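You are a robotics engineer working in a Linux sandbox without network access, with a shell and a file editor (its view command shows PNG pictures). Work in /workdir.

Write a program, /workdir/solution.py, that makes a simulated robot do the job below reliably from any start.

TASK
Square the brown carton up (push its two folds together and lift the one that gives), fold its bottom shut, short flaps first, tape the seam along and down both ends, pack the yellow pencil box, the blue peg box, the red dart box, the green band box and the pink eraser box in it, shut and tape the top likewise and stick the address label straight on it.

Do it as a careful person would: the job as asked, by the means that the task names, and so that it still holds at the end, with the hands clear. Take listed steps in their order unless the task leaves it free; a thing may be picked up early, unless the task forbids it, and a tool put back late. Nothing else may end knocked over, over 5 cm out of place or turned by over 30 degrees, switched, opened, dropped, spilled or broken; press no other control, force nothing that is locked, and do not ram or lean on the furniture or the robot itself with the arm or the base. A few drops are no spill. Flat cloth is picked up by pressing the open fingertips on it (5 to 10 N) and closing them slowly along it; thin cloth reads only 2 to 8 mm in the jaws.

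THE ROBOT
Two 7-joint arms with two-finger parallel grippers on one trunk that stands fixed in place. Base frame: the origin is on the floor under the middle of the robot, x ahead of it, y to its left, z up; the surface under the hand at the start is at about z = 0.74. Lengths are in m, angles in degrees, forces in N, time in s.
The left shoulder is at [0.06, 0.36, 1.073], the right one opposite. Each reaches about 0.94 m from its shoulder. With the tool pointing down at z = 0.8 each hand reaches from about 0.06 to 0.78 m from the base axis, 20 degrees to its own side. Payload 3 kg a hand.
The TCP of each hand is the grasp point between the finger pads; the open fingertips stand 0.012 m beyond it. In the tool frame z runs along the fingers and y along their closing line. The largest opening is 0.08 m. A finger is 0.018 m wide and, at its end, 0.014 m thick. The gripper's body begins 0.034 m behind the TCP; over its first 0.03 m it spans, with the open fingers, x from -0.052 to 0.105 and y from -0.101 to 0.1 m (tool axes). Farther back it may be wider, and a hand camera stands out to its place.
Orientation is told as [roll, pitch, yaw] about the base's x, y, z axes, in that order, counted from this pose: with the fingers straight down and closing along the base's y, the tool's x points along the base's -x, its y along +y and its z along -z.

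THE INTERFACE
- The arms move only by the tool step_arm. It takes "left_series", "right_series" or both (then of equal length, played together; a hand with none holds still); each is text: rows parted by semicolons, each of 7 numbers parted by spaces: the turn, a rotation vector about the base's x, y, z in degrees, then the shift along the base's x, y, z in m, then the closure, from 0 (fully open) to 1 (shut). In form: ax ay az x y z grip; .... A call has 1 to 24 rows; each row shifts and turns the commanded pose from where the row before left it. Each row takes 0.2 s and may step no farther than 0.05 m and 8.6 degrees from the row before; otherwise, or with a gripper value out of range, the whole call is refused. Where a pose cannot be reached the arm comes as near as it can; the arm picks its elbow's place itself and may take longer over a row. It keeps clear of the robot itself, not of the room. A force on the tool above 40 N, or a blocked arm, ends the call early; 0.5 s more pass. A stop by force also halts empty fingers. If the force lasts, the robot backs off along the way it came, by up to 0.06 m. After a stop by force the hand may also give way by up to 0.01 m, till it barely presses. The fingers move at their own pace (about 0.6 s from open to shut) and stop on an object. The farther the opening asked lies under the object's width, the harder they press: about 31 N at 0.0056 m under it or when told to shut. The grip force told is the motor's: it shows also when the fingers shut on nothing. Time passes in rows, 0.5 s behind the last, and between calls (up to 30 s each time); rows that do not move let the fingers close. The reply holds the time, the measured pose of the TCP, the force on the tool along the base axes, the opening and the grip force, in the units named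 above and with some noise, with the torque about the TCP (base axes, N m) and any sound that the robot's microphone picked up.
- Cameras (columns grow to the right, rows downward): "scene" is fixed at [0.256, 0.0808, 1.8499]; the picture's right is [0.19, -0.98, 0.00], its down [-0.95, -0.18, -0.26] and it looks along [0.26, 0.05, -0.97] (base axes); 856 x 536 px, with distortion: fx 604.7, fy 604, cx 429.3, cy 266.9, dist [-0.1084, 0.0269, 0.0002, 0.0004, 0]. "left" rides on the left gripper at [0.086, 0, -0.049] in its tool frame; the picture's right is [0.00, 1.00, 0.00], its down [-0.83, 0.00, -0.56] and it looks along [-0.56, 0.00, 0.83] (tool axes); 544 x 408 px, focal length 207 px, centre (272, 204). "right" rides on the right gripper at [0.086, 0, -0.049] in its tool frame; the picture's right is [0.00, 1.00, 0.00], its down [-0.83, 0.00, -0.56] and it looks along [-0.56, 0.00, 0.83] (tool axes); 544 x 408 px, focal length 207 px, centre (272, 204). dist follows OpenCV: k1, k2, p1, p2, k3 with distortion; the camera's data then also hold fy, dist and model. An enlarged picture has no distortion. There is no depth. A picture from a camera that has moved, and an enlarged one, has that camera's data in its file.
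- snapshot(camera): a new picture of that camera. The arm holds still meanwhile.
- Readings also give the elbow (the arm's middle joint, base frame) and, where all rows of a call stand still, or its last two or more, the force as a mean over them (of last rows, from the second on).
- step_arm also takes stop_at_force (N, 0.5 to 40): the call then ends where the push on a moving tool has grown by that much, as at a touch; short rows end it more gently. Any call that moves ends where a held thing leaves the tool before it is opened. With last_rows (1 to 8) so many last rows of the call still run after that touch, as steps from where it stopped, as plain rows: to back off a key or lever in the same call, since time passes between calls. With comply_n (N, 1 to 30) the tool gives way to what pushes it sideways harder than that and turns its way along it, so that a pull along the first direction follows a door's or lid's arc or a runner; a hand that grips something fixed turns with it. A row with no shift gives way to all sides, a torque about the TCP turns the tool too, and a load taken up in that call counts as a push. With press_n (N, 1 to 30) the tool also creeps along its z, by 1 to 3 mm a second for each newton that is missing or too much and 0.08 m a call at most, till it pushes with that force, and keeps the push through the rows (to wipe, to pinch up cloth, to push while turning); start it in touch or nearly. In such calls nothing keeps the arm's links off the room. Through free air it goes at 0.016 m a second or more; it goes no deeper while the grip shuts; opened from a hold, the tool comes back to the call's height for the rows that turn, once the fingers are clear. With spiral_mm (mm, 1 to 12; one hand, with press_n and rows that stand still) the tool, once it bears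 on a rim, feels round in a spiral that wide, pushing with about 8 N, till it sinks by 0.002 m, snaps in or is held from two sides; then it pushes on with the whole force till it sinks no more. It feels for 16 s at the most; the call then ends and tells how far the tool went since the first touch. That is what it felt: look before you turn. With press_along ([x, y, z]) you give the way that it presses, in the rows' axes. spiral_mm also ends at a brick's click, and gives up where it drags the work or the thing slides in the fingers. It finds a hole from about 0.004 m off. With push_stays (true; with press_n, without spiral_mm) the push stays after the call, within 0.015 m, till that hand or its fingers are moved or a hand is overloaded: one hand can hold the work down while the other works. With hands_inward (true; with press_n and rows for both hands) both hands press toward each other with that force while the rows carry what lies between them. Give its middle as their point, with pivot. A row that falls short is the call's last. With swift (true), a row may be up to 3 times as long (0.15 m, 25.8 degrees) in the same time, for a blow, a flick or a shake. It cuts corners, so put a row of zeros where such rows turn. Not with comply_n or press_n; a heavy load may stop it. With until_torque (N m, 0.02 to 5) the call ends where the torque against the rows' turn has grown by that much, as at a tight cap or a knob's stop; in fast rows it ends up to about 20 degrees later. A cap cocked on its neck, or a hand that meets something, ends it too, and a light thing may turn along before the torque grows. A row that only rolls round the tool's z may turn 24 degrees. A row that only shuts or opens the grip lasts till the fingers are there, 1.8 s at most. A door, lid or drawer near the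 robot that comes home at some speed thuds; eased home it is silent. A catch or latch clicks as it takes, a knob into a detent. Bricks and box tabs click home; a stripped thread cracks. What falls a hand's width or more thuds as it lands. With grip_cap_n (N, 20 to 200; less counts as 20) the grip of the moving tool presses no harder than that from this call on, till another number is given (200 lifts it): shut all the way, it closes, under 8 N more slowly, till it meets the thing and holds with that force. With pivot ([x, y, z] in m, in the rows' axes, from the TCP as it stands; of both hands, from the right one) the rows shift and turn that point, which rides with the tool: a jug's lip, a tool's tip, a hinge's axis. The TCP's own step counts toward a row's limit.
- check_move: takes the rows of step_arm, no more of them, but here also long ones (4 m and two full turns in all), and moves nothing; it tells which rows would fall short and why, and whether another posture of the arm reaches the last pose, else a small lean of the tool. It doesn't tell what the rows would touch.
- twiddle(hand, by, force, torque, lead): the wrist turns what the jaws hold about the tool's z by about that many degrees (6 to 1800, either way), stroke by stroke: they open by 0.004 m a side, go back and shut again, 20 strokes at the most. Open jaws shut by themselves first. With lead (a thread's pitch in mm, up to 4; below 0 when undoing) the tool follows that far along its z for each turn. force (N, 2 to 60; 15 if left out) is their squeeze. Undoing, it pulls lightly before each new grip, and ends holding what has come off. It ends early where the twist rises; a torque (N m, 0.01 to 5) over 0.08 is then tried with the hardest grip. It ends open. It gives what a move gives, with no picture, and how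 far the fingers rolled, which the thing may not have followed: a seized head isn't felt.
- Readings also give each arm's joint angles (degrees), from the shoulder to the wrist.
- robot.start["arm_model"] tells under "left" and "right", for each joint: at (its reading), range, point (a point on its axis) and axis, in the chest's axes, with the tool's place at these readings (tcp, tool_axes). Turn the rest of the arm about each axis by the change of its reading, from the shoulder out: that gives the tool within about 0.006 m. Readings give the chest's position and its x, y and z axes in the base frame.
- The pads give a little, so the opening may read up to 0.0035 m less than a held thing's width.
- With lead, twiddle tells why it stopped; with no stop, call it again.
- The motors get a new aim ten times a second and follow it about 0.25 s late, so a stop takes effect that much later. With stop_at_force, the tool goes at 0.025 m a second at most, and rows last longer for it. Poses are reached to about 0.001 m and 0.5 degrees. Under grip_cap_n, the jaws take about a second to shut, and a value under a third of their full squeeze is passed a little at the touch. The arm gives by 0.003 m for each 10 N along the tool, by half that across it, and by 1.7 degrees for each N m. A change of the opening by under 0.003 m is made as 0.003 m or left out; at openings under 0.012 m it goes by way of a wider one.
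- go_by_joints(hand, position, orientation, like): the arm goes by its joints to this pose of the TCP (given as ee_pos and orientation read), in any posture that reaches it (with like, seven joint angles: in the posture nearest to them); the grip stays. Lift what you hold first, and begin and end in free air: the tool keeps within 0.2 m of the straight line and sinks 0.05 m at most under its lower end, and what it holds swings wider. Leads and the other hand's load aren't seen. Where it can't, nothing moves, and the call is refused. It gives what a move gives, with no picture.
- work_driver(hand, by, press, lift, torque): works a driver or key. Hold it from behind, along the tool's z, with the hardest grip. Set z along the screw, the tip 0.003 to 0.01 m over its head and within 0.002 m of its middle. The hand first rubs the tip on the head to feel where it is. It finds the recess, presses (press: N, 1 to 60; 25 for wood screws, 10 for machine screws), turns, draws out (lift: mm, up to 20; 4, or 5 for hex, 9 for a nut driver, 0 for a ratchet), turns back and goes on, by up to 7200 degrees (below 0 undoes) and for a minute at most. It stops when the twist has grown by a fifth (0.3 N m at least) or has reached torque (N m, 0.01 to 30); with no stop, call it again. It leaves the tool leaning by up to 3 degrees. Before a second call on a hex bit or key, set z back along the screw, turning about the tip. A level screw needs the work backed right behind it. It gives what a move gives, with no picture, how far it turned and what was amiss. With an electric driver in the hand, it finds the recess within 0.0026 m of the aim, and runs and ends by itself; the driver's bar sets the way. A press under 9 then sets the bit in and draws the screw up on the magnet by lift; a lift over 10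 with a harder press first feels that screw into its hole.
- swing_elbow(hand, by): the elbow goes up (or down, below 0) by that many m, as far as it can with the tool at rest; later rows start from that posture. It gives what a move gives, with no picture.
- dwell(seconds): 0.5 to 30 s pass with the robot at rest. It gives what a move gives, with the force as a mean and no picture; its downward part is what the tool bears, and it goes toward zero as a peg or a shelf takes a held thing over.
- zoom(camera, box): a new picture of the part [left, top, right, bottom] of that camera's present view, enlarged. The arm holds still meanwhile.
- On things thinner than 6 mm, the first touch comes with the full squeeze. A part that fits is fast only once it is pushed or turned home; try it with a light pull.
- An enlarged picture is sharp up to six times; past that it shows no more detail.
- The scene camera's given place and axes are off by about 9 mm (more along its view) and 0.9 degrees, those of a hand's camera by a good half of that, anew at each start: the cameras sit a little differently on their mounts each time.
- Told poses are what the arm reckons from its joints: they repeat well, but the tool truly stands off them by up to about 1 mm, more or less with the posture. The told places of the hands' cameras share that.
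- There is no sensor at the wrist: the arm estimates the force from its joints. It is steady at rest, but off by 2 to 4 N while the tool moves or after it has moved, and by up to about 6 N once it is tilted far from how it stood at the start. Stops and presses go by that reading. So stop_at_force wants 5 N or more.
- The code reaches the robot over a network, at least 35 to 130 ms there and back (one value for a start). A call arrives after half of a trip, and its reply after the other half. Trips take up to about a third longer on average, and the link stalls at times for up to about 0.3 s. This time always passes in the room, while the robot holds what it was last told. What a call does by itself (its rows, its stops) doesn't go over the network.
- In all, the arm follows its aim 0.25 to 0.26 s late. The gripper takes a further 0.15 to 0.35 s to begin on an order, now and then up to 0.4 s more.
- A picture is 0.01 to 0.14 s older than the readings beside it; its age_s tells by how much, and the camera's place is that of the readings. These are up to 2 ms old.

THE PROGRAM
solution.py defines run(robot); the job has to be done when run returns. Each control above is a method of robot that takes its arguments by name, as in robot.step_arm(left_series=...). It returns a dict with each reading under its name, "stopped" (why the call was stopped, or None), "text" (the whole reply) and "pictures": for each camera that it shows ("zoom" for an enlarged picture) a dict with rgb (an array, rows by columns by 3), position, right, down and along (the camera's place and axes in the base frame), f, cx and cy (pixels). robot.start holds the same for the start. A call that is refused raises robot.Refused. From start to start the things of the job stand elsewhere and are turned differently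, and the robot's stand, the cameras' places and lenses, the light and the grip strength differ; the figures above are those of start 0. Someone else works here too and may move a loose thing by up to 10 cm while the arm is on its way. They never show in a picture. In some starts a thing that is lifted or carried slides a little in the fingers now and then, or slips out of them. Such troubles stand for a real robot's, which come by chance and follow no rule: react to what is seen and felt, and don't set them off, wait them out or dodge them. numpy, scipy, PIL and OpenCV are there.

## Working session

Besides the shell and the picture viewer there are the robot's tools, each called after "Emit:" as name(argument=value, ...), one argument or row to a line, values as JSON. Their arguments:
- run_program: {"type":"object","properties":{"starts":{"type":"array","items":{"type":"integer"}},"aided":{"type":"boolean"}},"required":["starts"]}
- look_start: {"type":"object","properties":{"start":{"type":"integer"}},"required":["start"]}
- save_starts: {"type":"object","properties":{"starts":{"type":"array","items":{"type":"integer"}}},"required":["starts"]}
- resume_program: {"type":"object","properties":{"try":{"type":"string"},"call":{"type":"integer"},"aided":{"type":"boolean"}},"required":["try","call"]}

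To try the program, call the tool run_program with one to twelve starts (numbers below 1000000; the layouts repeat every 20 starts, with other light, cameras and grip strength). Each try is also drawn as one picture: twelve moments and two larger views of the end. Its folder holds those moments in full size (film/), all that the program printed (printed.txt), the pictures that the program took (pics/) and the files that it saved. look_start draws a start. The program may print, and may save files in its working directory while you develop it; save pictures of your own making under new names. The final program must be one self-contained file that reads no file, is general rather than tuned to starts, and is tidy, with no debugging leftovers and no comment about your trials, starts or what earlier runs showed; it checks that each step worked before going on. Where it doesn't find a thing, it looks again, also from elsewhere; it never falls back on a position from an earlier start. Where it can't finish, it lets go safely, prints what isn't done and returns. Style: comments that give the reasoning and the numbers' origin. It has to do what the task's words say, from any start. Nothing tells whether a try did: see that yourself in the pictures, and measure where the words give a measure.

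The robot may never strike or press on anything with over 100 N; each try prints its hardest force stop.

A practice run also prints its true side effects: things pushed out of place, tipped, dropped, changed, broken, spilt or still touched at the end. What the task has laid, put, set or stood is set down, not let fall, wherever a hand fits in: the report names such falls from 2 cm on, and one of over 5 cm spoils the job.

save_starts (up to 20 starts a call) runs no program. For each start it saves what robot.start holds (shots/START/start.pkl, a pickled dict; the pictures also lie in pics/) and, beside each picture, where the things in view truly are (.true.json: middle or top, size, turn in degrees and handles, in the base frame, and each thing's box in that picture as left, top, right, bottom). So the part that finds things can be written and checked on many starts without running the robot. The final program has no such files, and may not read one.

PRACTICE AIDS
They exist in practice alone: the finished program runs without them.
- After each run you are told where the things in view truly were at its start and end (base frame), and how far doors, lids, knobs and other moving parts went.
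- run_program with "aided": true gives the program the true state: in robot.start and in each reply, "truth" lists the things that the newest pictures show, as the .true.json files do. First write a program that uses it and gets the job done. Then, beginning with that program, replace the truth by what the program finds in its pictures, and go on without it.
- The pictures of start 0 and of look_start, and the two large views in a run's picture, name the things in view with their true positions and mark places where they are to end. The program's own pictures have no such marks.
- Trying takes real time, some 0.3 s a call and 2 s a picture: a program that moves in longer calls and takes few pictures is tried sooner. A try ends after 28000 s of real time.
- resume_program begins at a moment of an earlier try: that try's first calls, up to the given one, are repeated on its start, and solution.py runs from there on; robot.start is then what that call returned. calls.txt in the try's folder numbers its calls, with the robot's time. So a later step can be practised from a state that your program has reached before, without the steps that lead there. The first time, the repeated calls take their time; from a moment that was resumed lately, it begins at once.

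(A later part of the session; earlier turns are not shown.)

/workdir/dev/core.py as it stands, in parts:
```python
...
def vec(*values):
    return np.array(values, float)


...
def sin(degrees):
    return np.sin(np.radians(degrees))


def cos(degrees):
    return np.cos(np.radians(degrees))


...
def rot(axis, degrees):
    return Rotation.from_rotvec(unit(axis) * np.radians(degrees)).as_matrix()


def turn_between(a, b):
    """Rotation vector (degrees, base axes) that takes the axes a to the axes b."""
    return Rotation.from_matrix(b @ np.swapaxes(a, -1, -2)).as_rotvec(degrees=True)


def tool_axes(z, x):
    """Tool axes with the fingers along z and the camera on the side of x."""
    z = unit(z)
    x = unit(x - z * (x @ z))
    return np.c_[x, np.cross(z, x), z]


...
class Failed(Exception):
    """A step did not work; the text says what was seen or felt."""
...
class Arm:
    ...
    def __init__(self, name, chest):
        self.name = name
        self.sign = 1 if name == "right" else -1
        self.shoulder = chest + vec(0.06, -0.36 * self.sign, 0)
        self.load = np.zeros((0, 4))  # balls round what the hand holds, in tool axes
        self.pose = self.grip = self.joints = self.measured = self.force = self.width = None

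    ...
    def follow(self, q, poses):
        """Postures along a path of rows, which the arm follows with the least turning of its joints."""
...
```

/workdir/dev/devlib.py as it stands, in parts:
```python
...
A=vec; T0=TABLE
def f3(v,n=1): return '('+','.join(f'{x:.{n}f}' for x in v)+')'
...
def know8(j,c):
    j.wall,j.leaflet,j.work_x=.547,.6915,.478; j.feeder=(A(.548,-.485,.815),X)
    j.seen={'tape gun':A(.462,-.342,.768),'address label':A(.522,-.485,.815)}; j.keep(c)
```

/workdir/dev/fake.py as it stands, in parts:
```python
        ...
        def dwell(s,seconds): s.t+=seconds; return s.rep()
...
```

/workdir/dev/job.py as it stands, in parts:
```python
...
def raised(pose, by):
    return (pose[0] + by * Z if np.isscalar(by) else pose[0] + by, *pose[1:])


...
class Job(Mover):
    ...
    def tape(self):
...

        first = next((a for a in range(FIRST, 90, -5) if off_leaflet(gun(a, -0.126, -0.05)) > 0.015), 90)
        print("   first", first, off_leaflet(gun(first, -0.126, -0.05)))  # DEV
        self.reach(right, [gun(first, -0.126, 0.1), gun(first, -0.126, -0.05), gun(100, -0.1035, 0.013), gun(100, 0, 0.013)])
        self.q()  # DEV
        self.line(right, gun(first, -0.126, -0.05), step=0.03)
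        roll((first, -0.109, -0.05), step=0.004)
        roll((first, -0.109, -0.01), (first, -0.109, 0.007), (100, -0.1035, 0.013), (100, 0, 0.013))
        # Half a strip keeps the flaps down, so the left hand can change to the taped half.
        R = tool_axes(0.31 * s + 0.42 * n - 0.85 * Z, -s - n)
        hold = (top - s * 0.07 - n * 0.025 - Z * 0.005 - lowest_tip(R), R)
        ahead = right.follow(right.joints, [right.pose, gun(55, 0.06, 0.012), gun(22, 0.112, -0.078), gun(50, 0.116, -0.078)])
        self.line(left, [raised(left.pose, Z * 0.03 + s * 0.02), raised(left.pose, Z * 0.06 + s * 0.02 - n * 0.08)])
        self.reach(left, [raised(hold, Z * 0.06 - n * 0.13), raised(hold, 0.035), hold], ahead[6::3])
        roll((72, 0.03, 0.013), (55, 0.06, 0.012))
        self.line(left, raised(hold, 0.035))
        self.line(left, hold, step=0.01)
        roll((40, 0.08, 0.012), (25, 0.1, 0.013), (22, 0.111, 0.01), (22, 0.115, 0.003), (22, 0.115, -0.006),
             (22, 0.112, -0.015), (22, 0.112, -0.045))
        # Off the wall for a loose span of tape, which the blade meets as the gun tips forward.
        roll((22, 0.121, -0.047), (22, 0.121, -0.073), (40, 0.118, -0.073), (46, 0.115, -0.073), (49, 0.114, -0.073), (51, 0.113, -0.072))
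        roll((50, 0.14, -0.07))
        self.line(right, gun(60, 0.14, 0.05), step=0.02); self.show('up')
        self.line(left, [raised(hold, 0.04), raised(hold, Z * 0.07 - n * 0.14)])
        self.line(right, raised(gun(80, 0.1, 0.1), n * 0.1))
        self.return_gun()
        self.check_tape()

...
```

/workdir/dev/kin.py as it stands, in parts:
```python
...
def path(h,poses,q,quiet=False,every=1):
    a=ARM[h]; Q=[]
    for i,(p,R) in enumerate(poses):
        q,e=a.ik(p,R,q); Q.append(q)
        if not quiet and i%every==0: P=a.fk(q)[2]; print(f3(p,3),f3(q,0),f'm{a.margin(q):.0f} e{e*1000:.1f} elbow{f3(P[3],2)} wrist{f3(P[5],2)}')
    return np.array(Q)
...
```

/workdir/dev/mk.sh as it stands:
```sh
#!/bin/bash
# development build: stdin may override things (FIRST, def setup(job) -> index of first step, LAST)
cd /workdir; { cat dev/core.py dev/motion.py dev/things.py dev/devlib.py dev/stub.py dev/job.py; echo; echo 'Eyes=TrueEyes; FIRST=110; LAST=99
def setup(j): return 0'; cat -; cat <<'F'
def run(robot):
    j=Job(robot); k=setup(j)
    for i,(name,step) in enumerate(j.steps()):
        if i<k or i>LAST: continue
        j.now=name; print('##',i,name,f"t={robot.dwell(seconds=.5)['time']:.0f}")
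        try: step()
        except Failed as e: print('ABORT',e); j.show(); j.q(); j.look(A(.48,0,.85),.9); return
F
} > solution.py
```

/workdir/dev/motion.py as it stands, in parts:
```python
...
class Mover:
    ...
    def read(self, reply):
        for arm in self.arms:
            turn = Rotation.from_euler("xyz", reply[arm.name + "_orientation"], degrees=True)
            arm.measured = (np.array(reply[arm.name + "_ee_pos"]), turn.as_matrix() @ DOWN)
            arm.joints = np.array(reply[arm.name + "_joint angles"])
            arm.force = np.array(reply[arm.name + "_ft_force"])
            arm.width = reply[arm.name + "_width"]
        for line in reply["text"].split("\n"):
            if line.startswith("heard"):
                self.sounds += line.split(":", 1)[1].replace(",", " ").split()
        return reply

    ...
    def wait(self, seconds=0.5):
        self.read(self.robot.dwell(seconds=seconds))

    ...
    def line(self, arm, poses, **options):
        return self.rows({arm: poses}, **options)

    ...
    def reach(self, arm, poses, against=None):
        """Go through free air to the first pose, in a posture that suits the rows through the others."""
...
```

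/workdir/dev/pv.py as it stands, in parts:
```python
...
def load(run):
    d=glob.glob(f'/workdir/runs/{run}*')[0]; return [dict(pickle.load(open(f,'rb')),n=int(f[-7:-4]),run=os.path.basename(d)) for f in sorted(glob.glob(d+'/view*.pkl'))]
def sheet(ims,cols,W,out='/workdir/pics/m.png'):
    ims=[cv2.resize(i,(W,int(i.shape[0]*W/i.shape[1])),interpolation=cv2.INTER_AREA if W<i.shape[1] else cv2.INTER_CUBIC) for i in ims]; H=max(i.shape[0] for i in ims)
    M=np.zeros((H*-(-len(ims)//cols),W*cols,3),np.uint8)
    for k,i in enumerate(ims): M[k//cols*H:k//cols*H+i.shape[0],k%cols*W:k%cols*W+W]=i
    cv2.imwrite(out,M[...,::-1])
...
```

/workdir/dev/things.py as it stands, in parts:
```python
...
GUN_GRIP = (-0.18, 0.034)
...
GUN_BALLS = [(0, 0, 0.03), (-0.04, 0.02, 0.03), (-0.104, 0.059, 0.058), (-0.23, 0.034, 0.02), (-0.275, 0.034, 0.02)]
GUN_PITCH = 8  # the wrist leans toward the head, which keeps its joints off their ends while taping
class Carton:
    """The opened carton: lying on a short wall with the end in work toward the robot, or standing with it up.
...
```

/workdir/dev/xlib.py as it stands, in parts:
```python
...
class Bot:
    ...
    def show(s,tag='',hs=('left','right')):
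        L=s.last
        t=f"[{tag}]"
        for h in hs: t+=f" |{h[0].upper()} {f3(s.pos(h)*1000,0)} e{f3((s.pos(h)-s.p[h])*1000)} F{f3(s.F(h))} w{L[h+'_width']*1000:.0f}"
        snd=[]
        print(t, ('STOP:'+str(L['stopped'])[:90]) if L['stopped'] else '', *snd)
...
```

Emit:
resume_program(
  try="066_start8",
  call=329,
  aided=true,
)

```text
start 8: the program ran to its end; ended at 552 s after 39 calls; force stops 0; side effects: kit carton back top is still touched; kit carton front top is still touched; kit gun is still touched; picture: runs/067_start8/film.png
truly, at the start (base frame, m): brown carton middle [0.478, 0.02, 0.742], turned -90.0 degrees; yellow pencil box middle [0.41, 0.441, 0.754], turned 4.0 degrees; brown carton inside top [0.438, 0.02, 0.813], turned -90.0 degrees; blue peg box middle [0.413, 0.356, 0.76], turned 4.0 degrees; red dart box middle [0.422, 0.272, 0.755], turned 4.0 degrees; green band box middle [0.521, 0.415, 0.761], turned 4.0 degrees; pink eraser box middle [0.528, 0.315, 0.757], turned 4.0 degrees; address label middle [0.522, -0.485, 0.815], turned -90.0 degrees; brown carton back top flap middle [0.559, -0.12, 0.751], turned to 0.0 degrees (shut 90.0, open 0.0); brown carton front top flap middle [0.559, 0.02, 0.742], turned to 0.0 degrees (shut 90.0, open 0.0); brown carton left top flap middle [0.555, 0.05, 0.748], turned to 0.0 degrees (shut 90.0, open 0.0); brown carton back wall middle [0.478, -0.12, 0.751], turned to 178.0 degrees (shut 90.0, open 0.0); brown carton left wall middle [0.478, 0.05, 0.748], turned to 2.0 degrees (shut 90.0, open 0.0); carton leaflet middle [0.788, -0.055, 0.873], turned -90.0 degrees; brown carton back bottom flap middle [0.397, -0.12, 0.751], turned to 0.0 degrees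 (shut 90.0, open 0.0); brown carton front bottom flap middle [0.397, 0.02, 0.742], turned to 0.0 degrees (shut 90.0, open 0.0)
truly, at the end (base frame, m): brown carton middle [0.462, 0.122, 0.787], turned 3.0 degrees; address label middle [0.522, -0.485, 0.815], turned -90.0 degrees; brown carton left top flap middle [0.4, 0.047, 0.829], turned to 90.0 degrees (shut 90.0, open 0.0); brown carton left wall middle [0.364, 0.044, 0.787], turned to 89.8 degrees (shut 90.0, open 0.0); red tape gun middle [0.62, 0.059, 0.976], turned -176.0 degrees; brown carton back top flap middle [0.468, 0.014, 0.833], turned to 90.3 degrees (shut 90.0, open 0.0); brown carton front top flap middle [0.464, 0.087, 0.833], turned to 90.3 degrees (shut 90.0, open 0.0); brown carton back wall middle [0.47, -0.021, 0.787], turned to 90.2 degrees (shut 90.0, open 0.0); brown carton right top flap middle [0.532, 0.054, 0.829], turned to 90.0 degrees (shut 90.0, open 0.0); carton leaflet middle [0.788, -0.055, 0.873], turned -90.0 degrees; grey stock tray middle [0.467, 0.346, 0.746], turned 5.0 degrees
truly, parts that move: brown carton back top flap turns from 90 (shut) to 0 (open) degrees: 0 at the start, 0 to 90.3 on the way, 90.3 at the end; brown carton front top flap turns from 90 (shut) to 0 (open) degrees: 0 at the start, 0 to 90.3 on the way, 90.3 at the end; brown carton left top flap turns from 90 (shut) to 0 (open) degrees: 0 at the start, 0 to 90 on the way, 90 at the end; brown carton back wall turns from 90 (shut) to 0 (open) degrees: 178 at the start, 90.1 to 178 on the way, 90.2 at the end; brown carton left wall turns from 90 (shut) to 0 (open) degrees: 2 at the start, 2 to 89.9 on the way, 89.8 at the end; brown carton back bottom flap turns from 90 (shut) to 0 (open)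 degrees: 0 at the start, 0 to 90 on the way, 90 at the end; brown carton front bottom flap turns from 90 (shut) to 0 (open) degrees: 0 at the start, 0 to 0 on the way, 0 at the end; brown carton right top flap turns from 90 (shut) to 0 (open) degrees: 89.8 at the start, 89.8 to 90 on the way, 90 at the end
  !plan right setup (1.65,17.06,2.04,7.50,0.19) (0.4,0.0,0.4,1.0,1.0) (-32,53,71,103,73,46,53) -> (-40,56,74,123,84,42,36)
(95, -0.126, 0.1) e (0.1,-0.5,-0.2) rot (0.00,0.24,0.03) F (-1.9,-3.5,-3.0) M (-0.38,0.00,0.48)
    {} [[0.462, 0.122, 0.787], 3.0, 90]
(95, -0.126, 0.03) e (0.3,0.1,0.4) rot (-0.04,-0.27,-0.03) F (-1.7,-3.5,-4.4) M (-0.52,-0.04,0.32)
    {} [[0.462, 0.122, 0.787], 3.0, 90]
(95, -0.126, -0.01) e (0.3,0.3,-0.1) rot (-0.04,-0.27,-0.03) F (-0.8,-3.7,-4.3) M (-0.58,-0.02,0.35)
(95, -0.126, -0.05) e (0.5,-0.1,-0.0) rot (-0.04,-0.27,-0.03) F (-2.4,-3.6,-4.4) M (-0.52,0.05,0.36)
(95, -0.121, -0.05) e (-0.1,0.4,0.1) rot (-0.04,-0.27,-0.03) F (-2.6,-3.4,-3.3) M (-0.47,-0.03,0.36)
(95, -0.117, -0.05) e (0.3,-0.0,-0.0) rot (-0.04,-0.27,0.07) F (-2.3,-2.7,-4.4) M (-0.63,-0.00,0.30)
(95, -0.113, -0.05) e (-0.4,0.3,0.3) rot (0.02,0.62,0.01) F (-4.0,-2.6,-2.9) M (-0.52,0.40,0.26) rip
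(95, -0.109, -0.05) e (-2.0,0.2,0.4) rot (-0.05,1.20,-0.04) F (-5.6,-3.9,-3.6) M (-0.68,0.76,0.27)
(95, -0.106, -0.05) e (-2.1,0.4,0.5) rot (-0.06,1.45,-0.05) F (-6.6,-3.8,-4.1) M (-0.75,0.90,0.29)
(95, -0.106, -0.04) e (-1.5,0.2,0.2) rot (0.03,1.25,-0.04) F (-5.6,-4.5,-5.2) M (-0.72,0.73,0.24) snap rip
(95, -0.106, -0.03) e (-1.3,0.1,-0.0) rot (0.03,1.27,0.06) F (-6.7,-1.9,-5.6) M (-0.69,0.88,0.35) rip
(95, -0.106, -0.02) e (-0.8,0.4,0.3) rot (-0.02,1.36,-0.05) F (-6.8,-2.2,-4.8) M (-0.55,0.96,0.37)
(95, -0.106, -0.01) e (-1.2,0.2,0.5) rot (0.02,1.28,-0.04) F (-7.3,-3.9,-5.3) M (-0.66,0.91,0.33) rip
(95, -0.106, -0.002) e (-1.0,0.2,0.3) rot (0.03,1.25,-0.04) F (-6.1,-1.7,-6.7) M (-0.78,0.88,0.16)
(95, -0.107, 0.007) e (-0.5,-0.3,1.4) rot (-0.06,0.15,0.04) F (-4.4,-5.1,-1.8) M (-0.64,0.31,0.16) rip
(100, -0.1035, 0.013) e (0.6,0.1,0.1) rot (0.25,0.03,-0.18) F (-3.8,-2.7,-4.2) M (-0.53,0.14,0.46)
(100, -0.08, 0.013) e (-0.3,-0.2,1.1) rot (0.21,-0.57,-0.24) F (-2.8,-2.5,1.2) M (-0.83,-0.20,0.32) rip
```

```bash
cd /workdir; ls runs/067_start8/pics; python3 dev/mont.py 067 3 520 0:3
```

```text
382_left.json
382_left.png
383_zoom.json
383_zoom.png
386_zoom.json
386_zoom.png
/workdir/runs/067_start8 3 (1560, 390)
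```

View /workdir/pics/m.png

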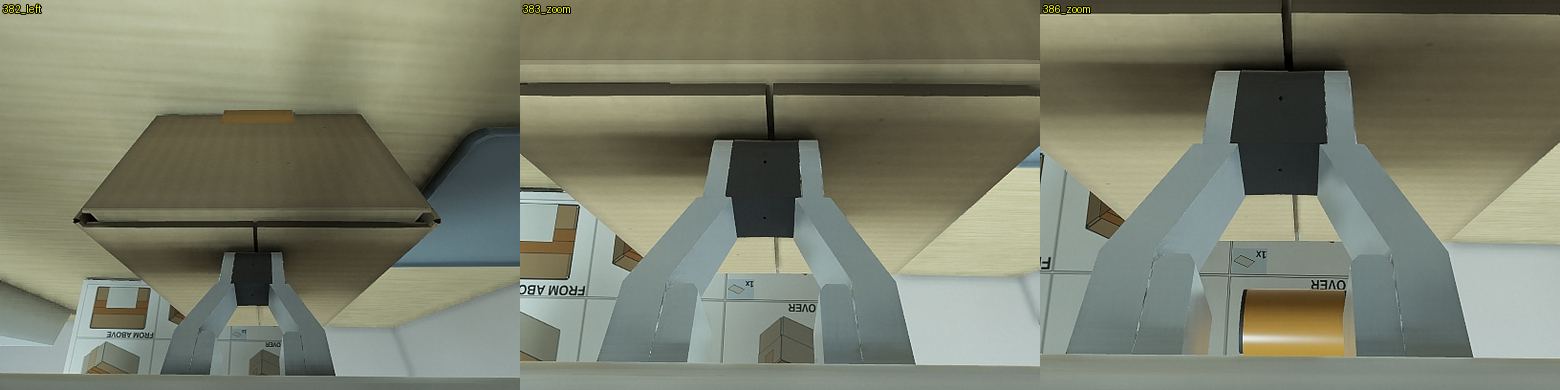

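```bash
cd /workdir; sed -n 12,30p runs/041*/printed.txt | sed 's/|L.*|R/|R/' | cut -c1-150; cat >> dev/devlib.py <<'E'
def gun_test(j,c):
    know8(j,c); j.left.pose=(j.left.pose[0]-Z*.0037,j.left.pose[1])
    j.right.load=np.array([(*rot(Y, -GUN_PITCH) @ vec(GUN_GRIP[0] - a, b - GUN_GRIP[1], 0), r) for a, b, r in GUN_BALLS])
    top,s,n=c.top,c.s,c.n; right=j.right
    def gun(slope, along, up):
        ahead = -s * cos(slope) - Z * sin(slope)
        grip = top + s * along + Z * up + ahead * GUN_GRIP[0] + np.cross(n, ahead) * GUN_GRIP[1] - n * 0.001
        return grip, tool_axes(-n, -ahead) @ rot(Y, GUN_PITCH)
    def go(*st,step=.008):
        j.line(right,gun(*st),step=step,turn=5); r=j.read(j.robot.dwell(seconds=.5))
        print(st,'e',f3(c.axes.T@(right.measured[0]-right.pose[0])*1e3),'rot',f3(c.axes.T@turn_between(right.pose[1],right.measured[1]),1),'F',f3(c.axes.T@right.force,0),'M',f3(c.axes.T@A(*r['right_moment']),2),*j.sounds); j.sounds.clear()
    return gun,go
E
dev/mk.sh <<'E'
def setup(j):
    gun,go=gun_test(j,Carton(.466,.05,3.4,0,False,np.full((2,4),90)))
    j.reach(j.right,[gun(95,-.126,.1),gun(95,-.126,-.05),gun(100,-.1035,.013),gun(100,0,.013)])
    go(95,-.126,-.038,step=.03)
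    for a in (-.117,-.113,-.106): go(95,a,-.038,step=.004)
    for z in (-.034,-.03,-.025,-.02,-.01,-.002): go(95,-.106,z)
    go(95,-.107,.007); go(100,-.1035,.013); go(100,-.08,.013)
    return 99
E
```

```text
[(120, -0.115, -0.05)] |R (700,51,994) e(0.4,-0.4,0.2) F(6.8,3.6,-5.5) w22 
      M (0.84,-0.77,0.48)
[(120, -0.112, -0.05)] |R (698,51,994) e(1.2,-0.7,1.0) F(8.5,2.3,-4.6) w22 
      M (0.67,-0.94,0.46)
[(120, -0.109, -0.05)] |R (696,51,994) e(2.2,-0.7,0.9) F(8.7,2.5,-5.2) w22 
      M (0.77,-0.93,0.46)
   ~ heard: rip
[(120, -0.109, -0.03)] |R (695,51,1014) e(1.3,-1.0,0.3) F(6.1,1.7,-5.0) w22 
      M (0.61,-0.78,0.22)
   ~ heard: rip
[(120, -0.109, -0.01)] |R (695,51,1034) e(1.0,-0.3,0.1) F(5.6,2.8,-8.1) w22 
      M (0.81,-0.99,0.18)
    {'right b': 90.0, 'back b': 90.3, 'front b': 90.2, 'left b': 90.0} {'centre': [0.472, 0.142, 0.857], 'yaw': 175.0, 'tilt': 90}
   ~ heard: rip
[(112, -0.109, 0.007)] |R (673,53,1067) e(-0.4,-0.4,1.4) F(5.3,1.8,-4.6) w22 
      M (0.74,-0.41,0.32)
[(100, -0.1035, 0.013)] |R (633,57,1090) e(-1.1,-0.0,1.3) F(3.2,3.5,-4.0) w22 
      M (0.75,-0.11,0.50)
   ~ heard: rip
```

Emit:
resume_program(
  try="066_start8",
  call=329,
)

```text
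start 8: the program ran to its end; ended at 545 s after 28 calls; force stops 0; side effects: kit carton back top is still touched; kit carton front top is still touched; kit gun is still touched; picture: runs/068_start8/film.png
truly, at the start (base frame, m): brown carton middle [0.478, 0.02, 0.742], turned -90.0 degrees; yellow pencil box middle [0.41, 0.441, 0.754], turned 4.0 degrees; brown carton inside top [0.438, 0.02, 0.813], turned -90.0 degrees; blue peg box middle [0.413, 0.356, 0.76], turned 4.0 degrees; red dart box middle [0.422, 0.272, 0.755], turned 4.0 degrees; green band box middle [0.521, 0.415, 0.761], turned 4.0 degrees; pink eraser box middle [0.528, 0.315, 0.757], turned 4.0 degrees; address label middle [0.522, -0.485, 0.815], turned -90.0 degrees; brown carton back top flap middle [0.559, -0.12, 0.751], turned to 0.0 degrees (shut 90.0, open 0.0); brown carton front top flap middle [0.559, 0.02, 0.742], turned to 0.0 degrees (shut 90.0, open 0.0); brown carton left top flap middle [0.555, 0.05, 0.748], turned to 0.0 degrees (shut 90.0, open 0.0); brown carton back wall middle [0.478, -0.12, 0.751], turned to 178.0 degrees (shut 90.0, open 0.0); brown carton left wall middle [0.478, 0.05, 0.748], turned to 2.0 degrees (shut 90.0, open 0.0); carton leaflet middle [0.788, -0.055, 0.873], turned -90.0 degrees; brown carton back bottom flap middle [0.397, -0.12, 0.751], turned to 0.0 degrees (shut 90.0, open 0.0); brown carton front bottom flap middle [0.397, 0.02, 0.742], turned to 0.0 degrees (shut 90.0, open 0.0)
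truly, at the end (base frame, m): brown carton middle [0.462, 0.122, 0.787], turned 3.0 degrees; address label middle [0.522, -0.485, 0.815], turned -90.0 degrees; brown carton left top flap middle [0.4, 0.047, 0.829], turned to 90.0 degrees (shut 90.0, open 0.0); brown carton left wall middle [0.364, 0.044, 0.787], turned to 89.8 degrees (shut 90.0, open 0.0); red tape gun middle [0.619, 0.059, 0.976], turned -176.0 degrees; brown carton back top flap middle [0.468, 0.014, 0.833], turned to 90.3 degrees (shut 90.0, open 0.0); brown carton front top flap middle [0.464, 0.087, 0.833], turned to 90.3 degrees (shut 90.0, open 0.0); brown carton back wall middle [0.47, -0.021, 0.787], turned to 90.2 degrees (shut 90.0, open 0.0); brown carton right top flap middle [0.532, 0.054, 0.829], turned to 90.0 degrees (shut 90.0, open 0.0); carton leaflet middle [0.788, -0.055, 0.873], turned -90.0 degrees; grey stock tray middle [0.467, 0.346, 0.746], turned 5.0 degrees
truly, parts that move: brown carton back top flap turns from 90 (shut) to 0 (open) degrees: 0 at the start, 0 to 90.3 on the way, 90.3 at the end; brown carton front top flap turns from 90 (shut) to 0 (open) degrees: 0 at the start, 0 to 90.3 on the way, 90.3 at the end; brown carton left top flap turns from 90 (shut) to 0 (open) degrees: 0 at the start, 0 to 90 on the way, 90 at the end; brown carton back wall turns from 90 (shut) to 0 (open) degrees: 178 at the start, 90.2 to 178 on the way, 90.2 at the end; brown carton left wall turns from 90 (shut) to 0 (open) degrees: 2 at the start, 2 to 89.8 on the way, 89.8 at the end; brown carton back bottom flap turns from 90 (shut) to 0 (open) degrees: 0 at the start, 0 to 0 on the way, 0 at the end; brown carton front bottom flap turns from 90 (shut) to 0 (open) degrees: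 0 at the start, 0 to 0 on the way, 0 at the end; brown carton right top flap turns from 90 (shut) to 0 (open) degrees: 90 at the start, 90 to 90 on the way, 90 at the end
  !plan right setup (1.65,17.06,2.04,7.50,0.19) (0.4,0.0,0.4,1.0,1.0) (-32,53,71,103,73,46,53) -> (-40,56,74,123,84,42,36)
(95, -0.126, -0.038) e (0.4,0.1,-0.1) rot (-0.0,-0.3,0.1) F (-2,-3,-4) M (-0.53,0.13,0.48)
(95, -0.117, -0.038) e (0.1,0.3,-0.6) rot (-0.0,0.1,-0.1) F (-1,-2,-6) M (-0.71,0.10,0.28)
(95, -0.113, -0.038) e (-0.8,0.2,-0.1) rot (-0.1,0.6,-0.1) F (-2,-3,-4) M (-0.57,0.48,0.16) rip
(95, -0.106, -0.038) e (-1.4,0.4,0.3) rot (-0.0,1.6,-0.2) F (-5,-2,-3) M (-0.57,0.94,0.15)
(95, -0.106, -0.034) e (-1.7,0.2,-0.4) rot (0.0,1.5,-0.1) F (-5,-2,-4) M (-0.44,0.88,0.11) rip
(95, -0.106, -0.03) e (-1.8,1.0,0.3) rot (-0.0,1.4,-0.0) F (-6,-4,-5) M (-0.57,0.86,0.16)
(95, -0.106, -0.025) e (-1.6,0.9,-0.0) rot (-0.0,1.4,-0.1) F (-5,-3,-5) M (-0.53,0.84,0.05)
(95, -0.106, -0.02) e (-1.0,0.4,-0.3) rot (0.0,1.5,-0.1) F (-5,-4,-5) M (-0.58,0.93,0.03)
(95, -0.106, -0.01) e (-1.1,1.0,0.1) rot (0.1,1.4,-0.1) F (-5,-3,-6) M (-0.73,0.87,0.17) rip
(95, -0.106, -0.002) e (-1.1,0.6,-0.6) rot (0.1,1.4,-0.0) F (-8,-3,-5) M (-0.63,0.97,0.33)
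(95, -0.107, 0.007) e (-0.5,0.4,0.8) rot (-0.0,0.3,-0.1) F (-4,-3,-3) M (-0.66,0.27,0.26)
(100, -0.1035, 0.013) e (0.2,0.2,-0.0) rot (0.1,-0.1,0.1) F (-3,-3,-6) M (-0.59,0.19,0.46)
(100, -0.08, 0.013) e (0.3,0.2,1.3) rot (0.1,-0.5,0.0) F (-5,-3,3) M (-0.64,-0.10,0.58) rip
```

```bash
cd /workdir
cat > dev/vis.py <<'E'
# offline helpers for the vision work
import sys,glob,pickle,cv2,numpy as np
sys.path.insert(0,'/workdir/dev')
from pv import *
def proj(pic,P):
    d=np.asarray(P)-pic['position']; z=d@pic['along']; return np.stack([pic['cx']+pic['f']*(d@pic['right'])/z,pic['cy']+pic['f']*(d@pic['down'])/z],-1)
def top(pic,x,y,z,r,res=.0005):
    n=int(2*r/res); a=(np.arange(n)-n/2)*res; P=np.stack(np.broadcast_arrays(x-a[:,None],y-a[None,:],z),-1); uv=proj(pic,P).astype(np.float32)
    return cv2.remap(pic['rgb'],uv[...,0],uv[...,1],cv2.INTER_LINEAR)
E
python3 - <<'E'
import sys; sys.path.insert(0,'/workdir/dev')
from vis import *
V=load('066'); p=V[7]['pic']; print({k:v for k,v in p.items() if k!='rgb'})
im=top(p,.522,-.485,.815,.09,.00025)
for k in range(0,720,40): cv2.line(im,(0,k),(15,k),(255,0,0),1)
sheet([im,V[8]['pic']['rgb']],2,720)
E
grep -n "\[label\]\|pinch" runs/060*/printed.txt | head -3
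```

```text
{'position': array([ 0.447 , -0.4851,  1.0209]), 'right': array([-2.8e-03,  1.0e+00, -2.0e-04]), 'down': array([0.8725, 0.0025, 0.4887]), 'along': array([ 0.4887,  0.0012, -0.8725]), 'f': 470.9, 'cx': 273.1, 'cy': 282.5, 'age_s': 0.033}
6:[pinch] |R (470,-484,823) e(0.7,0.6,5.7) F(-4.6,-0.1,15.8) w7.7
```

View /workdir/pics/m.png

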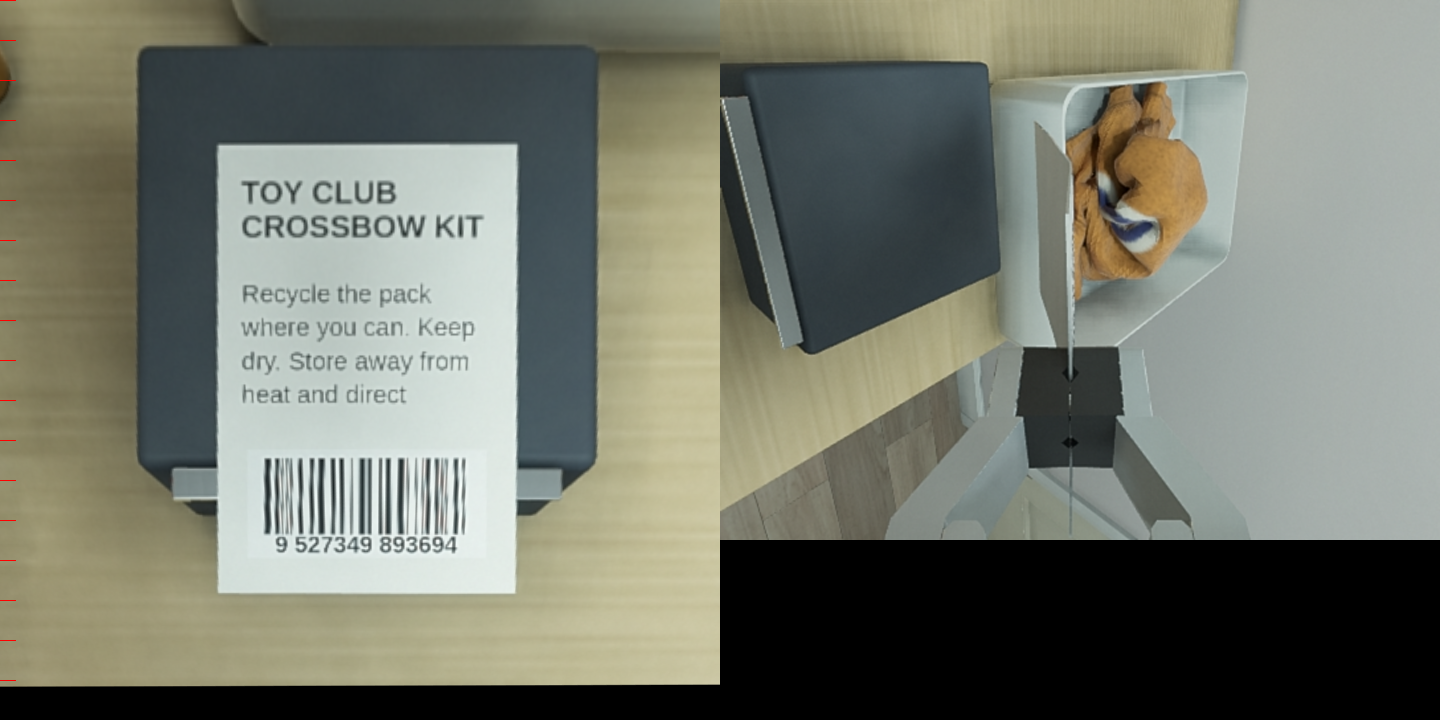

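```bash
cd /workdir; python3 - <<'E'
import re
s=open('dev/job.py').read()
a=s.index("        def gun(slope, along, up):"); b=s.index("        # Half a strip keeps")
s=s[:a]+'''        longer = 0.0  # than the model, from the fingers to the roller

        def gun(slope, along, up):
            """The roller's axis along and up from the top's middle; slope 90 is upright, 0 level, handle to the robot."""
            ahead = -s * cos(slope) - Z * sin(slope)
            grip = top + s * along + Z * up + ahead * (GUN_GRIP[0] - longer) + np.cross(n, ahead) * GUN_GRIP[1]
            return grip - n * 0.001, tool_axes(-n, -ahead) @ rot(Y, GUN_PITCH)

        def roll(*states, step=0.008):
            """Tell whether tape was heard to come off the roll, as it does every 0.025 m."""
            self.sounds.clear()
            self.line(right, [gun(*state) for state in states], step=step, turn=5)
            self.wait()
            heard = list(self.sounds); self.show(tuple(np.round(states[-1], 4).tolist()), right); print('      M', f3([right.moment @ n], 2), end=''); self.sounds = heard  # DEV
            return "rip" in self.sounds

        # The legs end just above half the wall's height, where those of the two strips would meet.
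        leg = -0.039
        self.reach(right, [gun(96, -0.126, 0.1), gun(96, -0.126, leg), gun(100, -0.1035, 0.013), gun(100, 0, 0.013)])
        for wanted in (4.2, 5.5):
            roll((96, -0.126, leg), step=0.03)
            free_force, free_moment, along = right.force, right.moment, -0.109
            # The tape takes hold from about 3 N on. Over the gun's length the moment tells that more
            # surely than the force does; gun, wrist and carton give by 0.002 m for each newton.
            for _ in range(4):
                roll((96, along, leg), step=0.004)
                push = (right.moment - free_moment) @ n / -GUN_GRIP[0]
                if push > wanted:
                    break
                along += min(0.004, 0.002 * (wanted + 0.5 - push))
            if roll((96, along, -0.004)):
                break
            roll((96, -0.126, -0.004))
        else:
            raise Failed("the tape does not take hold on the far end")
        roll((96, along, 0.007), (100, -0.1035, 0.013), (100, -0.088, 0.013))
        for _ in range(4):  # upright, the gun gives by only 0.0003 m for each newton
            push = (right.force - free_force) @ Z
            if 4 < push < 12:
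                break
            longer += np.clip(0.0003 * (push - 8), -0.002, 0.003)
            roll((100, -0.088, 0.013))
        if not roll((100, 0, 0.013)):
            raise Failed("the gun lays no tape on the seam")
'''+s[b:]
a=s.index("        ahead = right.follow("); b=s.index("        self.line(left, [raised(hold, 0.04), raised(hold, Z * 0.07")
s=s[:a]+'''        ahead = right.follow(right.joints, [right.pose, gun(55, 0.06, 0.012), gun(22, 0.112, -0.072), gun(50, 0.116, -0.072)])
        self.line(left, [raised(left.pose, Z * 0.03 + s * 0.02), raised(left.pose, Z * 0.06 + s * 0.02 - n * 0.08)])
        self.reach(left, [raised(hold, Z * 0.06 - n * 0.13), raised(hold, 0.035), hold], ahead[6::3])
        roll((72, 0.03, 0.013), (55, 0.06, 0.012))
        self.line(left, raised(hold, 0.035))
        self.line(left, hold, step=0.01)
        roll((40, 0.08, 0.012), (25, 0.1, 0.013))
        roll((22, 0.111, 0.01), (22, 0.115, 0.003), (22, 0.115, -0.006), (22, 0.112, -0.015))
        roll((22, 0.112, leg + 0.003))
        # Off the wall for a loose span of tape, which the blade meets as the gun tips forward.
        roll((22, 0.121, leg + 0.002), (22, 0.121, -0.072))
        for state in ((40, 0.118, -0.072), (46, 0.115, -0.072), (49, 0.114, -0.072), (52, 0.114, -0.071)):
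            roll(state)
            if "snap" in self.sounds:
                break
        roll((50, 0.14, -0.07))
        roll((60, 0.14, 0.05), step=0.02)
'''+s[b:]
open('dev/job.py','w').write(s)
s=open('dev/motion.py').read()
s=s.replace('''            arm.width = reply''','''            arm.moment = np.array(reply[arm.name + "_moment"])
            arm.width = reply''')
open('dev/motion.py','w').write(s)
s=open('dev/core.py').read()
s=s.replace("self.force = self.width","self.force = self.moment = self.width")
open('dev/core.py','w').write(s)
E
dev/mk.sh <<'E'
LAST=12
def setup(j):
    know8(j,Carton(.466,.05,3.5,0,False,np.full((2,4),90))); j.left.pose=(j.left.pose[0]-Z*.0037,j.left.pose[1])
    j.eyes.gun=lambda v:(j.seen['tape gun'],X); j.off_feeder=lambda p:1; return 12
E
```

```text
(no output)
```

Emit:
resume_program(
  try="063_start8",
  call=306,
  aided=true,
)

```text
start 8: the program ran to its end; ended at 596 s after 71 calls; force stops 0; side effects: none; picture: runs/069_start8/film.png
truly, at the start (base frame, m): brown carton middle [0.478, 0.02, 0.742], turned -90.0 degrees; yellow pencil box middle [0.41, 0.441, 0.754], turned 4.0 degrees; brown carton inside top [0.438, 0.02, 0.813], turned -90.0 degrees; blue peg box middle [0.413, 0.356, 0.76], turned 4.0 degrees; red dart box middle [0.422, 0.272, 0.755], turned 4.0 degrees; green band box middle [0.521, 0.415, 0.761], turned 4.0 degrees; pink eraser box middle [0.528, 0.315, 0.757], turned 4.0 degrees; address label middle [0.522, -0.485, 0.815], turned -90.0 degrees; brown carton back top flap middle [0.559, -0.12, 0.751], turned to 0.0 degrees (shut 90.0, open 0.0); brown carton front top flap middle [0.559, 0.02, 0.742], turned to 0.0 degrees (shut 90.0, open 0.0);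 brown carton left top flap middle [0.555, 0.05, 0.748], turned to 0.0 degrees (shut 90.0, open 0.0); brown carton back wall middle [0.478, -0.12, 0.751], turned to 178.0 degrees (shut 90.0, open 0.0); brown carton left wall middle [0.478, 0.05, 0.748], turned to 2.0 degrees (shut 90.0, open 0.0); carton leaflet middle [0.788, -0.055, 0.873], turned -90.0 degrees; brown carton back bottom flap middle [0.397, -0.12, 0.751], turned to 0.0 degrees (shut 90.0, open 0.0); brown carton front bottom flap middle [0.397, 0.02, 0.742], turned to 0.0 degrees (shut 90.0, open 0.0)
truly, at the end (base frame, m): brown carton middle [0.464, 0.122, 0.787], turned 4.0 degrees; address label middle [0.522, -0.485, 0.815], turned -90.0 degrees; brown carton right top flap middle [0.535, 0.055, 0.829], turned to 89.9 degrees (shut 90.0, open 0.0); red tape gun middle [0.506, -0.325, 0.769], turned 0.0 degrees; brown carton front top flap middle [0.466, 0.086, 0.833], turned to 90.3 degrees (shut 90.0, open 0.0); brown carton right wall middle [0.571, 0.057, 0.787], turned to 89.8 degrees (shut 90.0, open 0.0); brown carton back top flap middle [0.472, 0.014, 0.833], turned to 90.1 degrees (shut 90.0, open 0.0); label feeder middle [0.548, -0.485, 0.777], turned -90.0 degrees; brown carton left top flap middle [0.403, 0.046, 0.829], turned to 89.9 degrees (shut 90.0, open 0.0); brown carton back wall middle [0.474, -0.022, 0.787], turned to 90.2 degrees (shut 90.0, open 0.0); brown carton back bottom flap middle [0.472, 0.014, 0.742], turned to 90.0 degrees (shut 90.0, open 0.0); carton leaflet middle [0.788, -0.055, 0.873], turned -90.0 degrees; brown carton left wall middle [0.367, 0.043, 0.787], turned to 89.8 degrees (shut 90.0, open 0.0); grey stock tray middle [0.467, 0.346, 0.746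], turned 5.0 degrees; orange t-shirt middle [0.794, -0.544, 0.776], its own corners (two of the hem, then the upper outer ends) [[0.799, -0.623, 0.745], [0.79, -0.551, 0.745], [0.892, -0.494, 0.745], [0.717, -0.598, 0.745]], the middle of its top edge [0.817, -0.46, 0.749], 20% lying open; white washing tub middle [0.803, -0.547, 0.78], turned 0.0 degrees
truly, parts that move: brown carton back top flap turns from 90 (shut) to 0 (open) degrees: 0 at the start, 0 to 90.3 on the way, 90.1 at the end; brown carton front top flap turns from 90 (shut) to 0 (open) degrees: 0 at the start, 0 to 90.3 on the way, 90.3 at the end; brown carton left top flap turns from 90 (shut) to 0 (open) degrees: 0 at the start, 0 to 90 on the way, 89.9 at the end; brown carton back wall turns from 90 (shut) to 0 (open) degrees: 178 at the start, 90.1 to 178 on the way, 90.2 at the end; brown carton left wall turns from 90 (shut) to 0 (open) degrees: 2 at the start, 2 to 89.9 on the way, 89.8 at the end; brown carton back bottom flap turns from 90 (shut) to 0 (open) degrees: 0 at the start, 0 to 90 on the way, 90 at the end; brown carton front bottom flap turns from 90 (shut) to 0 (open) degrees: 0 at the start, 0 to 90 on the way, 90 at the end; brown carton right top flap turns from 90 (shut) to 0 (open) degrees: 89.8 at the start, 89.8 to 90 on the way, 89.9 at the end
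## 12 tape the top t=489
  !way right (31,12,2,121,26,50,-109) (26,12,7,121,25,50,-108)
   carton (0.466,0.050) d(0,0) yaw 3.4 skew -0.1 (90,90,90,90)  
  !way right (10,5,-8,150,2,32,1) (4,5,-2,151,1,32,2)
[gun] |R (462,-342,768) e(-0.3,-0.4,-0.4) F(0.4,3.6,2.1) w21.9
  !plan right tape (1.58,17.05,2.37,7.48,0.20) (0.4,0.0,0.4,1.0,1.0) (-32,55,73,102,70,44,55) -> (-41,60,77,123,81,38,37)
[(96.0, -0.126, -0.039)] |R (645,62,973) e(0.1,-0.4,0.4) F(0.8,2.7,-7.4) w21.9
      M (0.02)[(96.0, -0.109, -0.039)] |R (629,61,974) e(1.7,-0.2,1.3) F(6.3,2.6,-3.3) w21.9 rip
      M (0.76)[(96.0, -0.1079, -0.039)] |R (628,60,974) e(1.9,-0.3,1.7) F(6.0,4.4,-4.1) w21.9
      M (0.83)[(96.0, -0.1079, -0.004)] |R (628,60,1009) e(1.7,-0.9,1.0) F(5.7,4.0,-4.5) w21.9 rip
      M (0.78)[(100.0, -0.088, 0.013)] |R (619,61,1022) e(-0.0,0.3,1.7) F(2.4,4.4,-0.7) w21.9 rip
      M (-0.19)[(100.0, 0.0, 0.013)] |R (531,54,1022) e(-0.4,-0.6,1.4) F(2.5,4.6,3.6) w21.9 rip rip
      M (-0.28)  !way left (29,1,-6,145,5,40,-42) (34,1,-11,145,5,39,-42)
[(55.0, 0.06, 0.012)] |R (329,43,1017) e(-2.0,-0.3,1.5) F(0.7,4.3,-2.3) w21.9 rip rip rip
      M (0.09)[(25.0, 0.1, 0.013)] |R (217,36,957) e(-1.3,-0.8,1.3) F(2.7,3.6,-4.2) w21.9 rip
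      M (-0.17)[(22.0, 0.112, -0.015)] |R (197,36,921) e(-4.0,0.0,0.7) F(-4.4,5.0,-5.7) w21.9 rip
      M (-0.65)[(22.0, 0.112, -0.036)] |R (197,35,900) e(-3.5,-0.6,1.1) F(-0.2,3.5,-6.9) w21.9 rip
      M (-0.67)  !audit right lim/wall/free/own/other (0.52,17.96,-0.58,3.12,3.24) (0.192,0.035,0.863) (41,24,5,160,125,93,-73)
[(22.0, 0.121, -0.072)] |R (190,34,864) e(-1.6,-0.8,1.1) F(3.8,4.4,-4.9) w21.9
      M (-0.09)  !audit right lim/wall/free/own/other (0.68,17.89,-0.56,3.28,2.99) (0.233,0.037,0.906) (37,17,5,160,122,92,-48)
[(40.0, 0.118, -0.072)] |R (231,37,907) e(-2.0,-0.8,1.3) F(2.0,3.6,-7.8) w21.9
      M (-0.20)[(46.0, 0.115, -0.072)] |R (249,38,918) e(-1.7,-0.9,0.9) F(2.8,3.5,-5.3) w21.9
      M (-0.16)[(49.0, 0.114, -0.072)] |R (256,38,924) e(-4.7,-0.6,1.3) F(-3.3,4.0,-2.3) w21.9
      M (-0.44)[(52.0, 0.114, -0.071)] |R (263,39,930) e(-5.8,-0.4,1.9) F(-9.5,4.5,-0.9) w21.9
      M (-0.69)[(50.0, 0.14, -0.07)] |R (235,36,927) e(-1.8,-1.3,0.9) F(2.3,5.0,-5.2) w21.9
      M (-0.15)[(60.0, 0.14, 0.05)] |R (265,38,1060) e(-1.3,-0.9,1.0) F(2.2,2.9,-5.9) w21.9
      M (-0.18)  !way left (37,-1,-2,135,-0,46,-51) (30,-1,6,135,0,46,-51)
   carton (0.469,0.050) d(3,-0) yaw 3.9 skew -0.0 (90,90,90,90)  
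    {} [[0.464, 0.122, 0.787], 4.0, 90]
```

```bash
cd /workdir; for r in 043 044 045 046 047; do f=$(ls -d runs/${r}*|head -1); echo "== $r"; grep -v "^ *M (\|^    {" $f/printed.txt | sed 's/|L.*|R/|R/' | cut -c1-110 | tail -16; done; python3 dev/pv.py 069 2 640 -2:
```

```text
== 043
   ~ heard: rip
[(44, 0.085, 0.012)] |R (276,89,1068) e(-0.6,0.8,2.2) F(2.7,0.7,-0.9) w22 
   ~ heard: rip
[(37, 0.1035, 0.011)] |R (239,92,1053) e(-1.7,0.6,1.9) F(-0.6,3.3,-0.4) w22 
   q [30.6, 20.3, -9.1, 115.3, 37.5, 62.2, -137.0] [-67.6, 22.1, 122.7, 158.7, 138.8, 57.4, -46.5]
[(35, 0.111, 0.007)] |R (227,92,1044) e(-1.3,-0.0,1.0) F(1.2,2.1,-3.7) w22 
   ~ heard: rip
[(35, 0.113, -0.003)] |R (225,93,1034) e(-1.1,-0.0,1.0) F(-0.8,3.4,-6.2) w22 
[(35, 0.113, -0.025)] |R (225,92,1012) e(-1.1,-0.5,1.6) F(-1.9,3.2,-5.2) w22 
[(35, 0.113, -0.05)] |R (226,92,988) e(-1.0,-0.4,2.4) F(-0.4,4.8,-5.4) w22 
   q [30.6, 20.3, -9.1, 115.3, 37.5, 62.1, -137.0] [-58.3, 2.0, 115.2, 161.3, 144.9, 77.9, -43.5]
[(42, 0.113, -0.05)] |R (242,91,1002) e(-1.0,-0.2,2.3) F(-0.8,1.2,-5.4) w22 
   ~ heard: snap
[(48, 0.113, -0.05)] |R (258,89,1014) e(-1.0,-0.5,2.6) F(-0.3,2.9,-6.5) w22 
[(54, 0.113, -0.05)] |R (274,88,1022) e(-1.6,-0.1,2.1) F(-2.2,3.0,-5.0) w22 
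[(60, 0.113, -0.05)] |R (291,87,1031) e(-2.6,0.2,3.8) F(-4.1,2.0,-0.7) w22 
== 044
   q [30.3, 15.9, -9.2, 114.4, 35.0, 66.4, -133.4] [-85.5, 96.4, 129.0, 174.1, 110.3, -3.5, -11.8]
   q [24.9, -26.1, 23.0, 163.8, 12.6, 30.6, 8.7] [-85.4, 96.4, 129.0, 174.0, 110.3, -3.5, -11.8]
dict_keys(['brown carton', 'yellow pencil box', 'inside', 'blue peg box', 'red dart box', 'green band box', 'p
== 045
[(35, 0.11, -0.003)] |R (216,93,1026) e(-13.2,0.8,-6.8) F(0.8,2.9,-5.3) w22 
[(35, 0.11, -0.025)] |R (216,94,1004) e(-13.2,1.6,-6.7) F(2.1,4.4,-4.3) w22 
[(35, 0.11, -0.05)] |R (216,94,979) e(-13.1,1.2,-6.5) F(2.6,1.7,-5.9) w22 
[(35, 0.11, -0.076)] |R (216,94,953) e(-13.0,1.8,-6.6) F(1.9,3.7,-5.9) w22 
   q [30.6, 20.3, -9.1, 115.3, 37.5, 62.2, -137.0] [-60.7, -11.4, 121.8, 161.6, 151.5, 88.4, -42.3]
[(42, 0.111, -0.076)] |R (233,92,968) e(-12.7,1.3,-6.6) F(1.9,2.4,-6.6) w22 
[(46, 0.111, -0.076)] |R (243,91,975) e(-12.8,1.3,-6.5) F(1.7,1.9,-5.9) w22 
[(50, 0.111, -0.076)] |R (250,91,982) e(-16.1,1.9,-6.0) F(-4.5,1.6,-1.8) w22 
[(50, 0.135, -0.076)] |R (230,92,981) e(-12.7,1.3,-6.9) F(1.2,4.3,-5.9) w22 
[(60, 0.135, 0.05)] |R (259,90,1121) e(-12.9,1.4,-6.4) F(0.9,3.9,-5.6) w22 
   ~ heard: snap
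[(90, 0.05, 0.1)] |R (433,76,1178) e(-17.7,2.8,-6.3) F(-13.2,0.3,-4.6) w22 
   q [30.4, 20.3, -9.2, 115.2, 37.6, 62.2, -137.0] [-63.5, 34.2, 109.4, 135.8, 115.5, 38.6, 24.3]
   q [30.3, 15.8, -9.2, 114.4, 35.1, 66.3, -133.4] [-92.5, 53.6, 120.6, 152.3, 91.1, 35.2, 37.4]
   q [37.8, 20.6, -11.7, 108.4, 14.5, 59.7, -140.3] [-92.5, 53.7, 120.6, 152.3, 91.0, 35.2, 37.6]
   q [33.4, -24.9, 12.9, 164.0, 3.8, 30.0, 15.2] [-92.5, 53.7, 120.5, 152.4, 91.0, 35.2, 37.5]
== 046
[(35, 0.109, 0.007)] |R (229,92,1044) e(-1.7,0.2,1.8) F(-0.3,1.5,-0.5) w22 
[(35, 0.11, -0.003)] |R (225,94,1040) e(-4.4,2.1,7.2) F(-10.6,2.7,12.7) w22 
[(35, 0.11, -0.025)] |R (223,95,1018) e(-6.3,3.1,6.9) F(-15.2,3.8,13.4) w25 
[(35, 0.11, -0.05)] |R (224,96,992) e(-5.6,3.4,6.6) F(-14.1,3.9,18.7) w28 
[(35, 0.11, -0.076)] |R (223,95,965) e(-6.2,2.4,5.3) F(-15.4,-0.1,18.0) w32 
   q [30.5, 20.4, -9.2, 115.2, 37.4, 62.0, -137.1] [-59.0, -7.4, 118.3, 161.1, 149.1, 84.4, -45.8]
[(42, 0.111, -0.076)] |R (240,94,981) e(-5.7,2.9,7.1) F(-14.1,1.4,19.9) w33 
[(46, 0.111, -0.076)] |R (249,94,989) e(-6.5,3.9,7.4) F(-15.0,-0.4,23.8) w34 
[(50, 0.111, -0.076)] |R (260,92,997) e(-6.7,3.3,9.1) F(-17.6,1.2,25.7) w34 
   ~ heard: snap
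[(50, 0.135, -0.076)] |R (242,91,990) e(-0.7,-0.6,1.3) F(2.0,1.2,-8.1) w22 
[(60, 0.135, 0.05)] |R (271,89,1129) e(-0.8,0.2,1.3) F(1.6,3.2,-5.6) w22 
[(90, 0.05, 0.1)] |R (450,74,1186) e(-1.0,0.5,1.5) F(0.5,3.0,-5.6) w22 
   q [22.8, 12.1, -14.0, 117.6, 30.6, 71.9, -142.1] [-92.0, 53.0, 120.3, 150.5, 90.3, 35.3, 40.8]
   q [37.1, 20.6, -11.0, 108.2, 14.1, 59.8, -139.8] [-91.9, 53.0, 120.2, 150.5, 90.3, 35.3, 40.8]
   q [32.6, -24.9, 13.9, 163.8, 3.8, 30.2, 15.1] [-91.9, 53.0, 120.2, 150.5, 90.3, 35.3, 40.8]
== 047
[(22, 0.112, -0.03)] |R (198,96,976) e(-3.3,0.8,2.3) F(-2.8,2.0,-5.5) w22 
   ~ heard: rip
[(22, 0.112, -0.045)] |R (198,96,961) e(-2.9,0.8,2.5) F(-3.5,3.2,-4.6) w22 
[(22, 0.112, -0.06)] |R (198,96,946) e(-2.9,1.2,2.5) F(-1.9,2.0,-4.0) w22 
[(22, 0.112, -0.07)] |R (198,96,936) e(-3.0,0.8,2.4) F(-2.1,2.5,-5.0) w22 
   q [30.5, 20.4, -9.1, 115.2, 37.5, 62.0, -137.1] [-61.2, -14.5, 125.7, 161.9, 154.3, 89.9, -52.2]
[(30, 0.113, -0.07)] |R (214,95,956) e(-1.7,1.0,2.1) F(-0.5,1.5,-6.9) w22 
[(36, 0.113, -0.07)] |R (228,93,971) e(-0.9,0.9,2.8) F(-1.4,1.2,-6.0) w22 
[(42, 0.113, -0.07)] |R (243,92,983) e(-0.4,0.5,2.7) F(1.2,2.1,-5.3) w22 
[(46, 0.113, -0.07)] |R (253,91,990) e(-1.0,0.4,2.5) F(0.1,3.7,-5.7) w22 
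[(50, 0.113, -0.07)] |R (261,91,998) e(-3.9,1.8,3.3) F(-7.8,4.2,-0.5) w22 
[(50, 0.14, -0.07)] |R (238,93,996) e(0.1,1.0,2.0) F(2.7,0.3,-3.7) w22 
   ~ heard: snap
[(60, 0.14, 0.05)] |R (266,90,1129) e(-0.3,1.4,1.7) F(3.2,4.8,-4.1) w22 
[(90, 0.05, 0.1)] |R (450,74,1186) e(-0.4,1.5,1.6) F(0.2,1.6,-7.1) w22 
   q [27.7, -25.6, 19.4, 163.8, 9.2, 30.4, 11.0] [-92.9, 51.2, 120.6, 150.3, 90.9, 37.3, 41.0]
```

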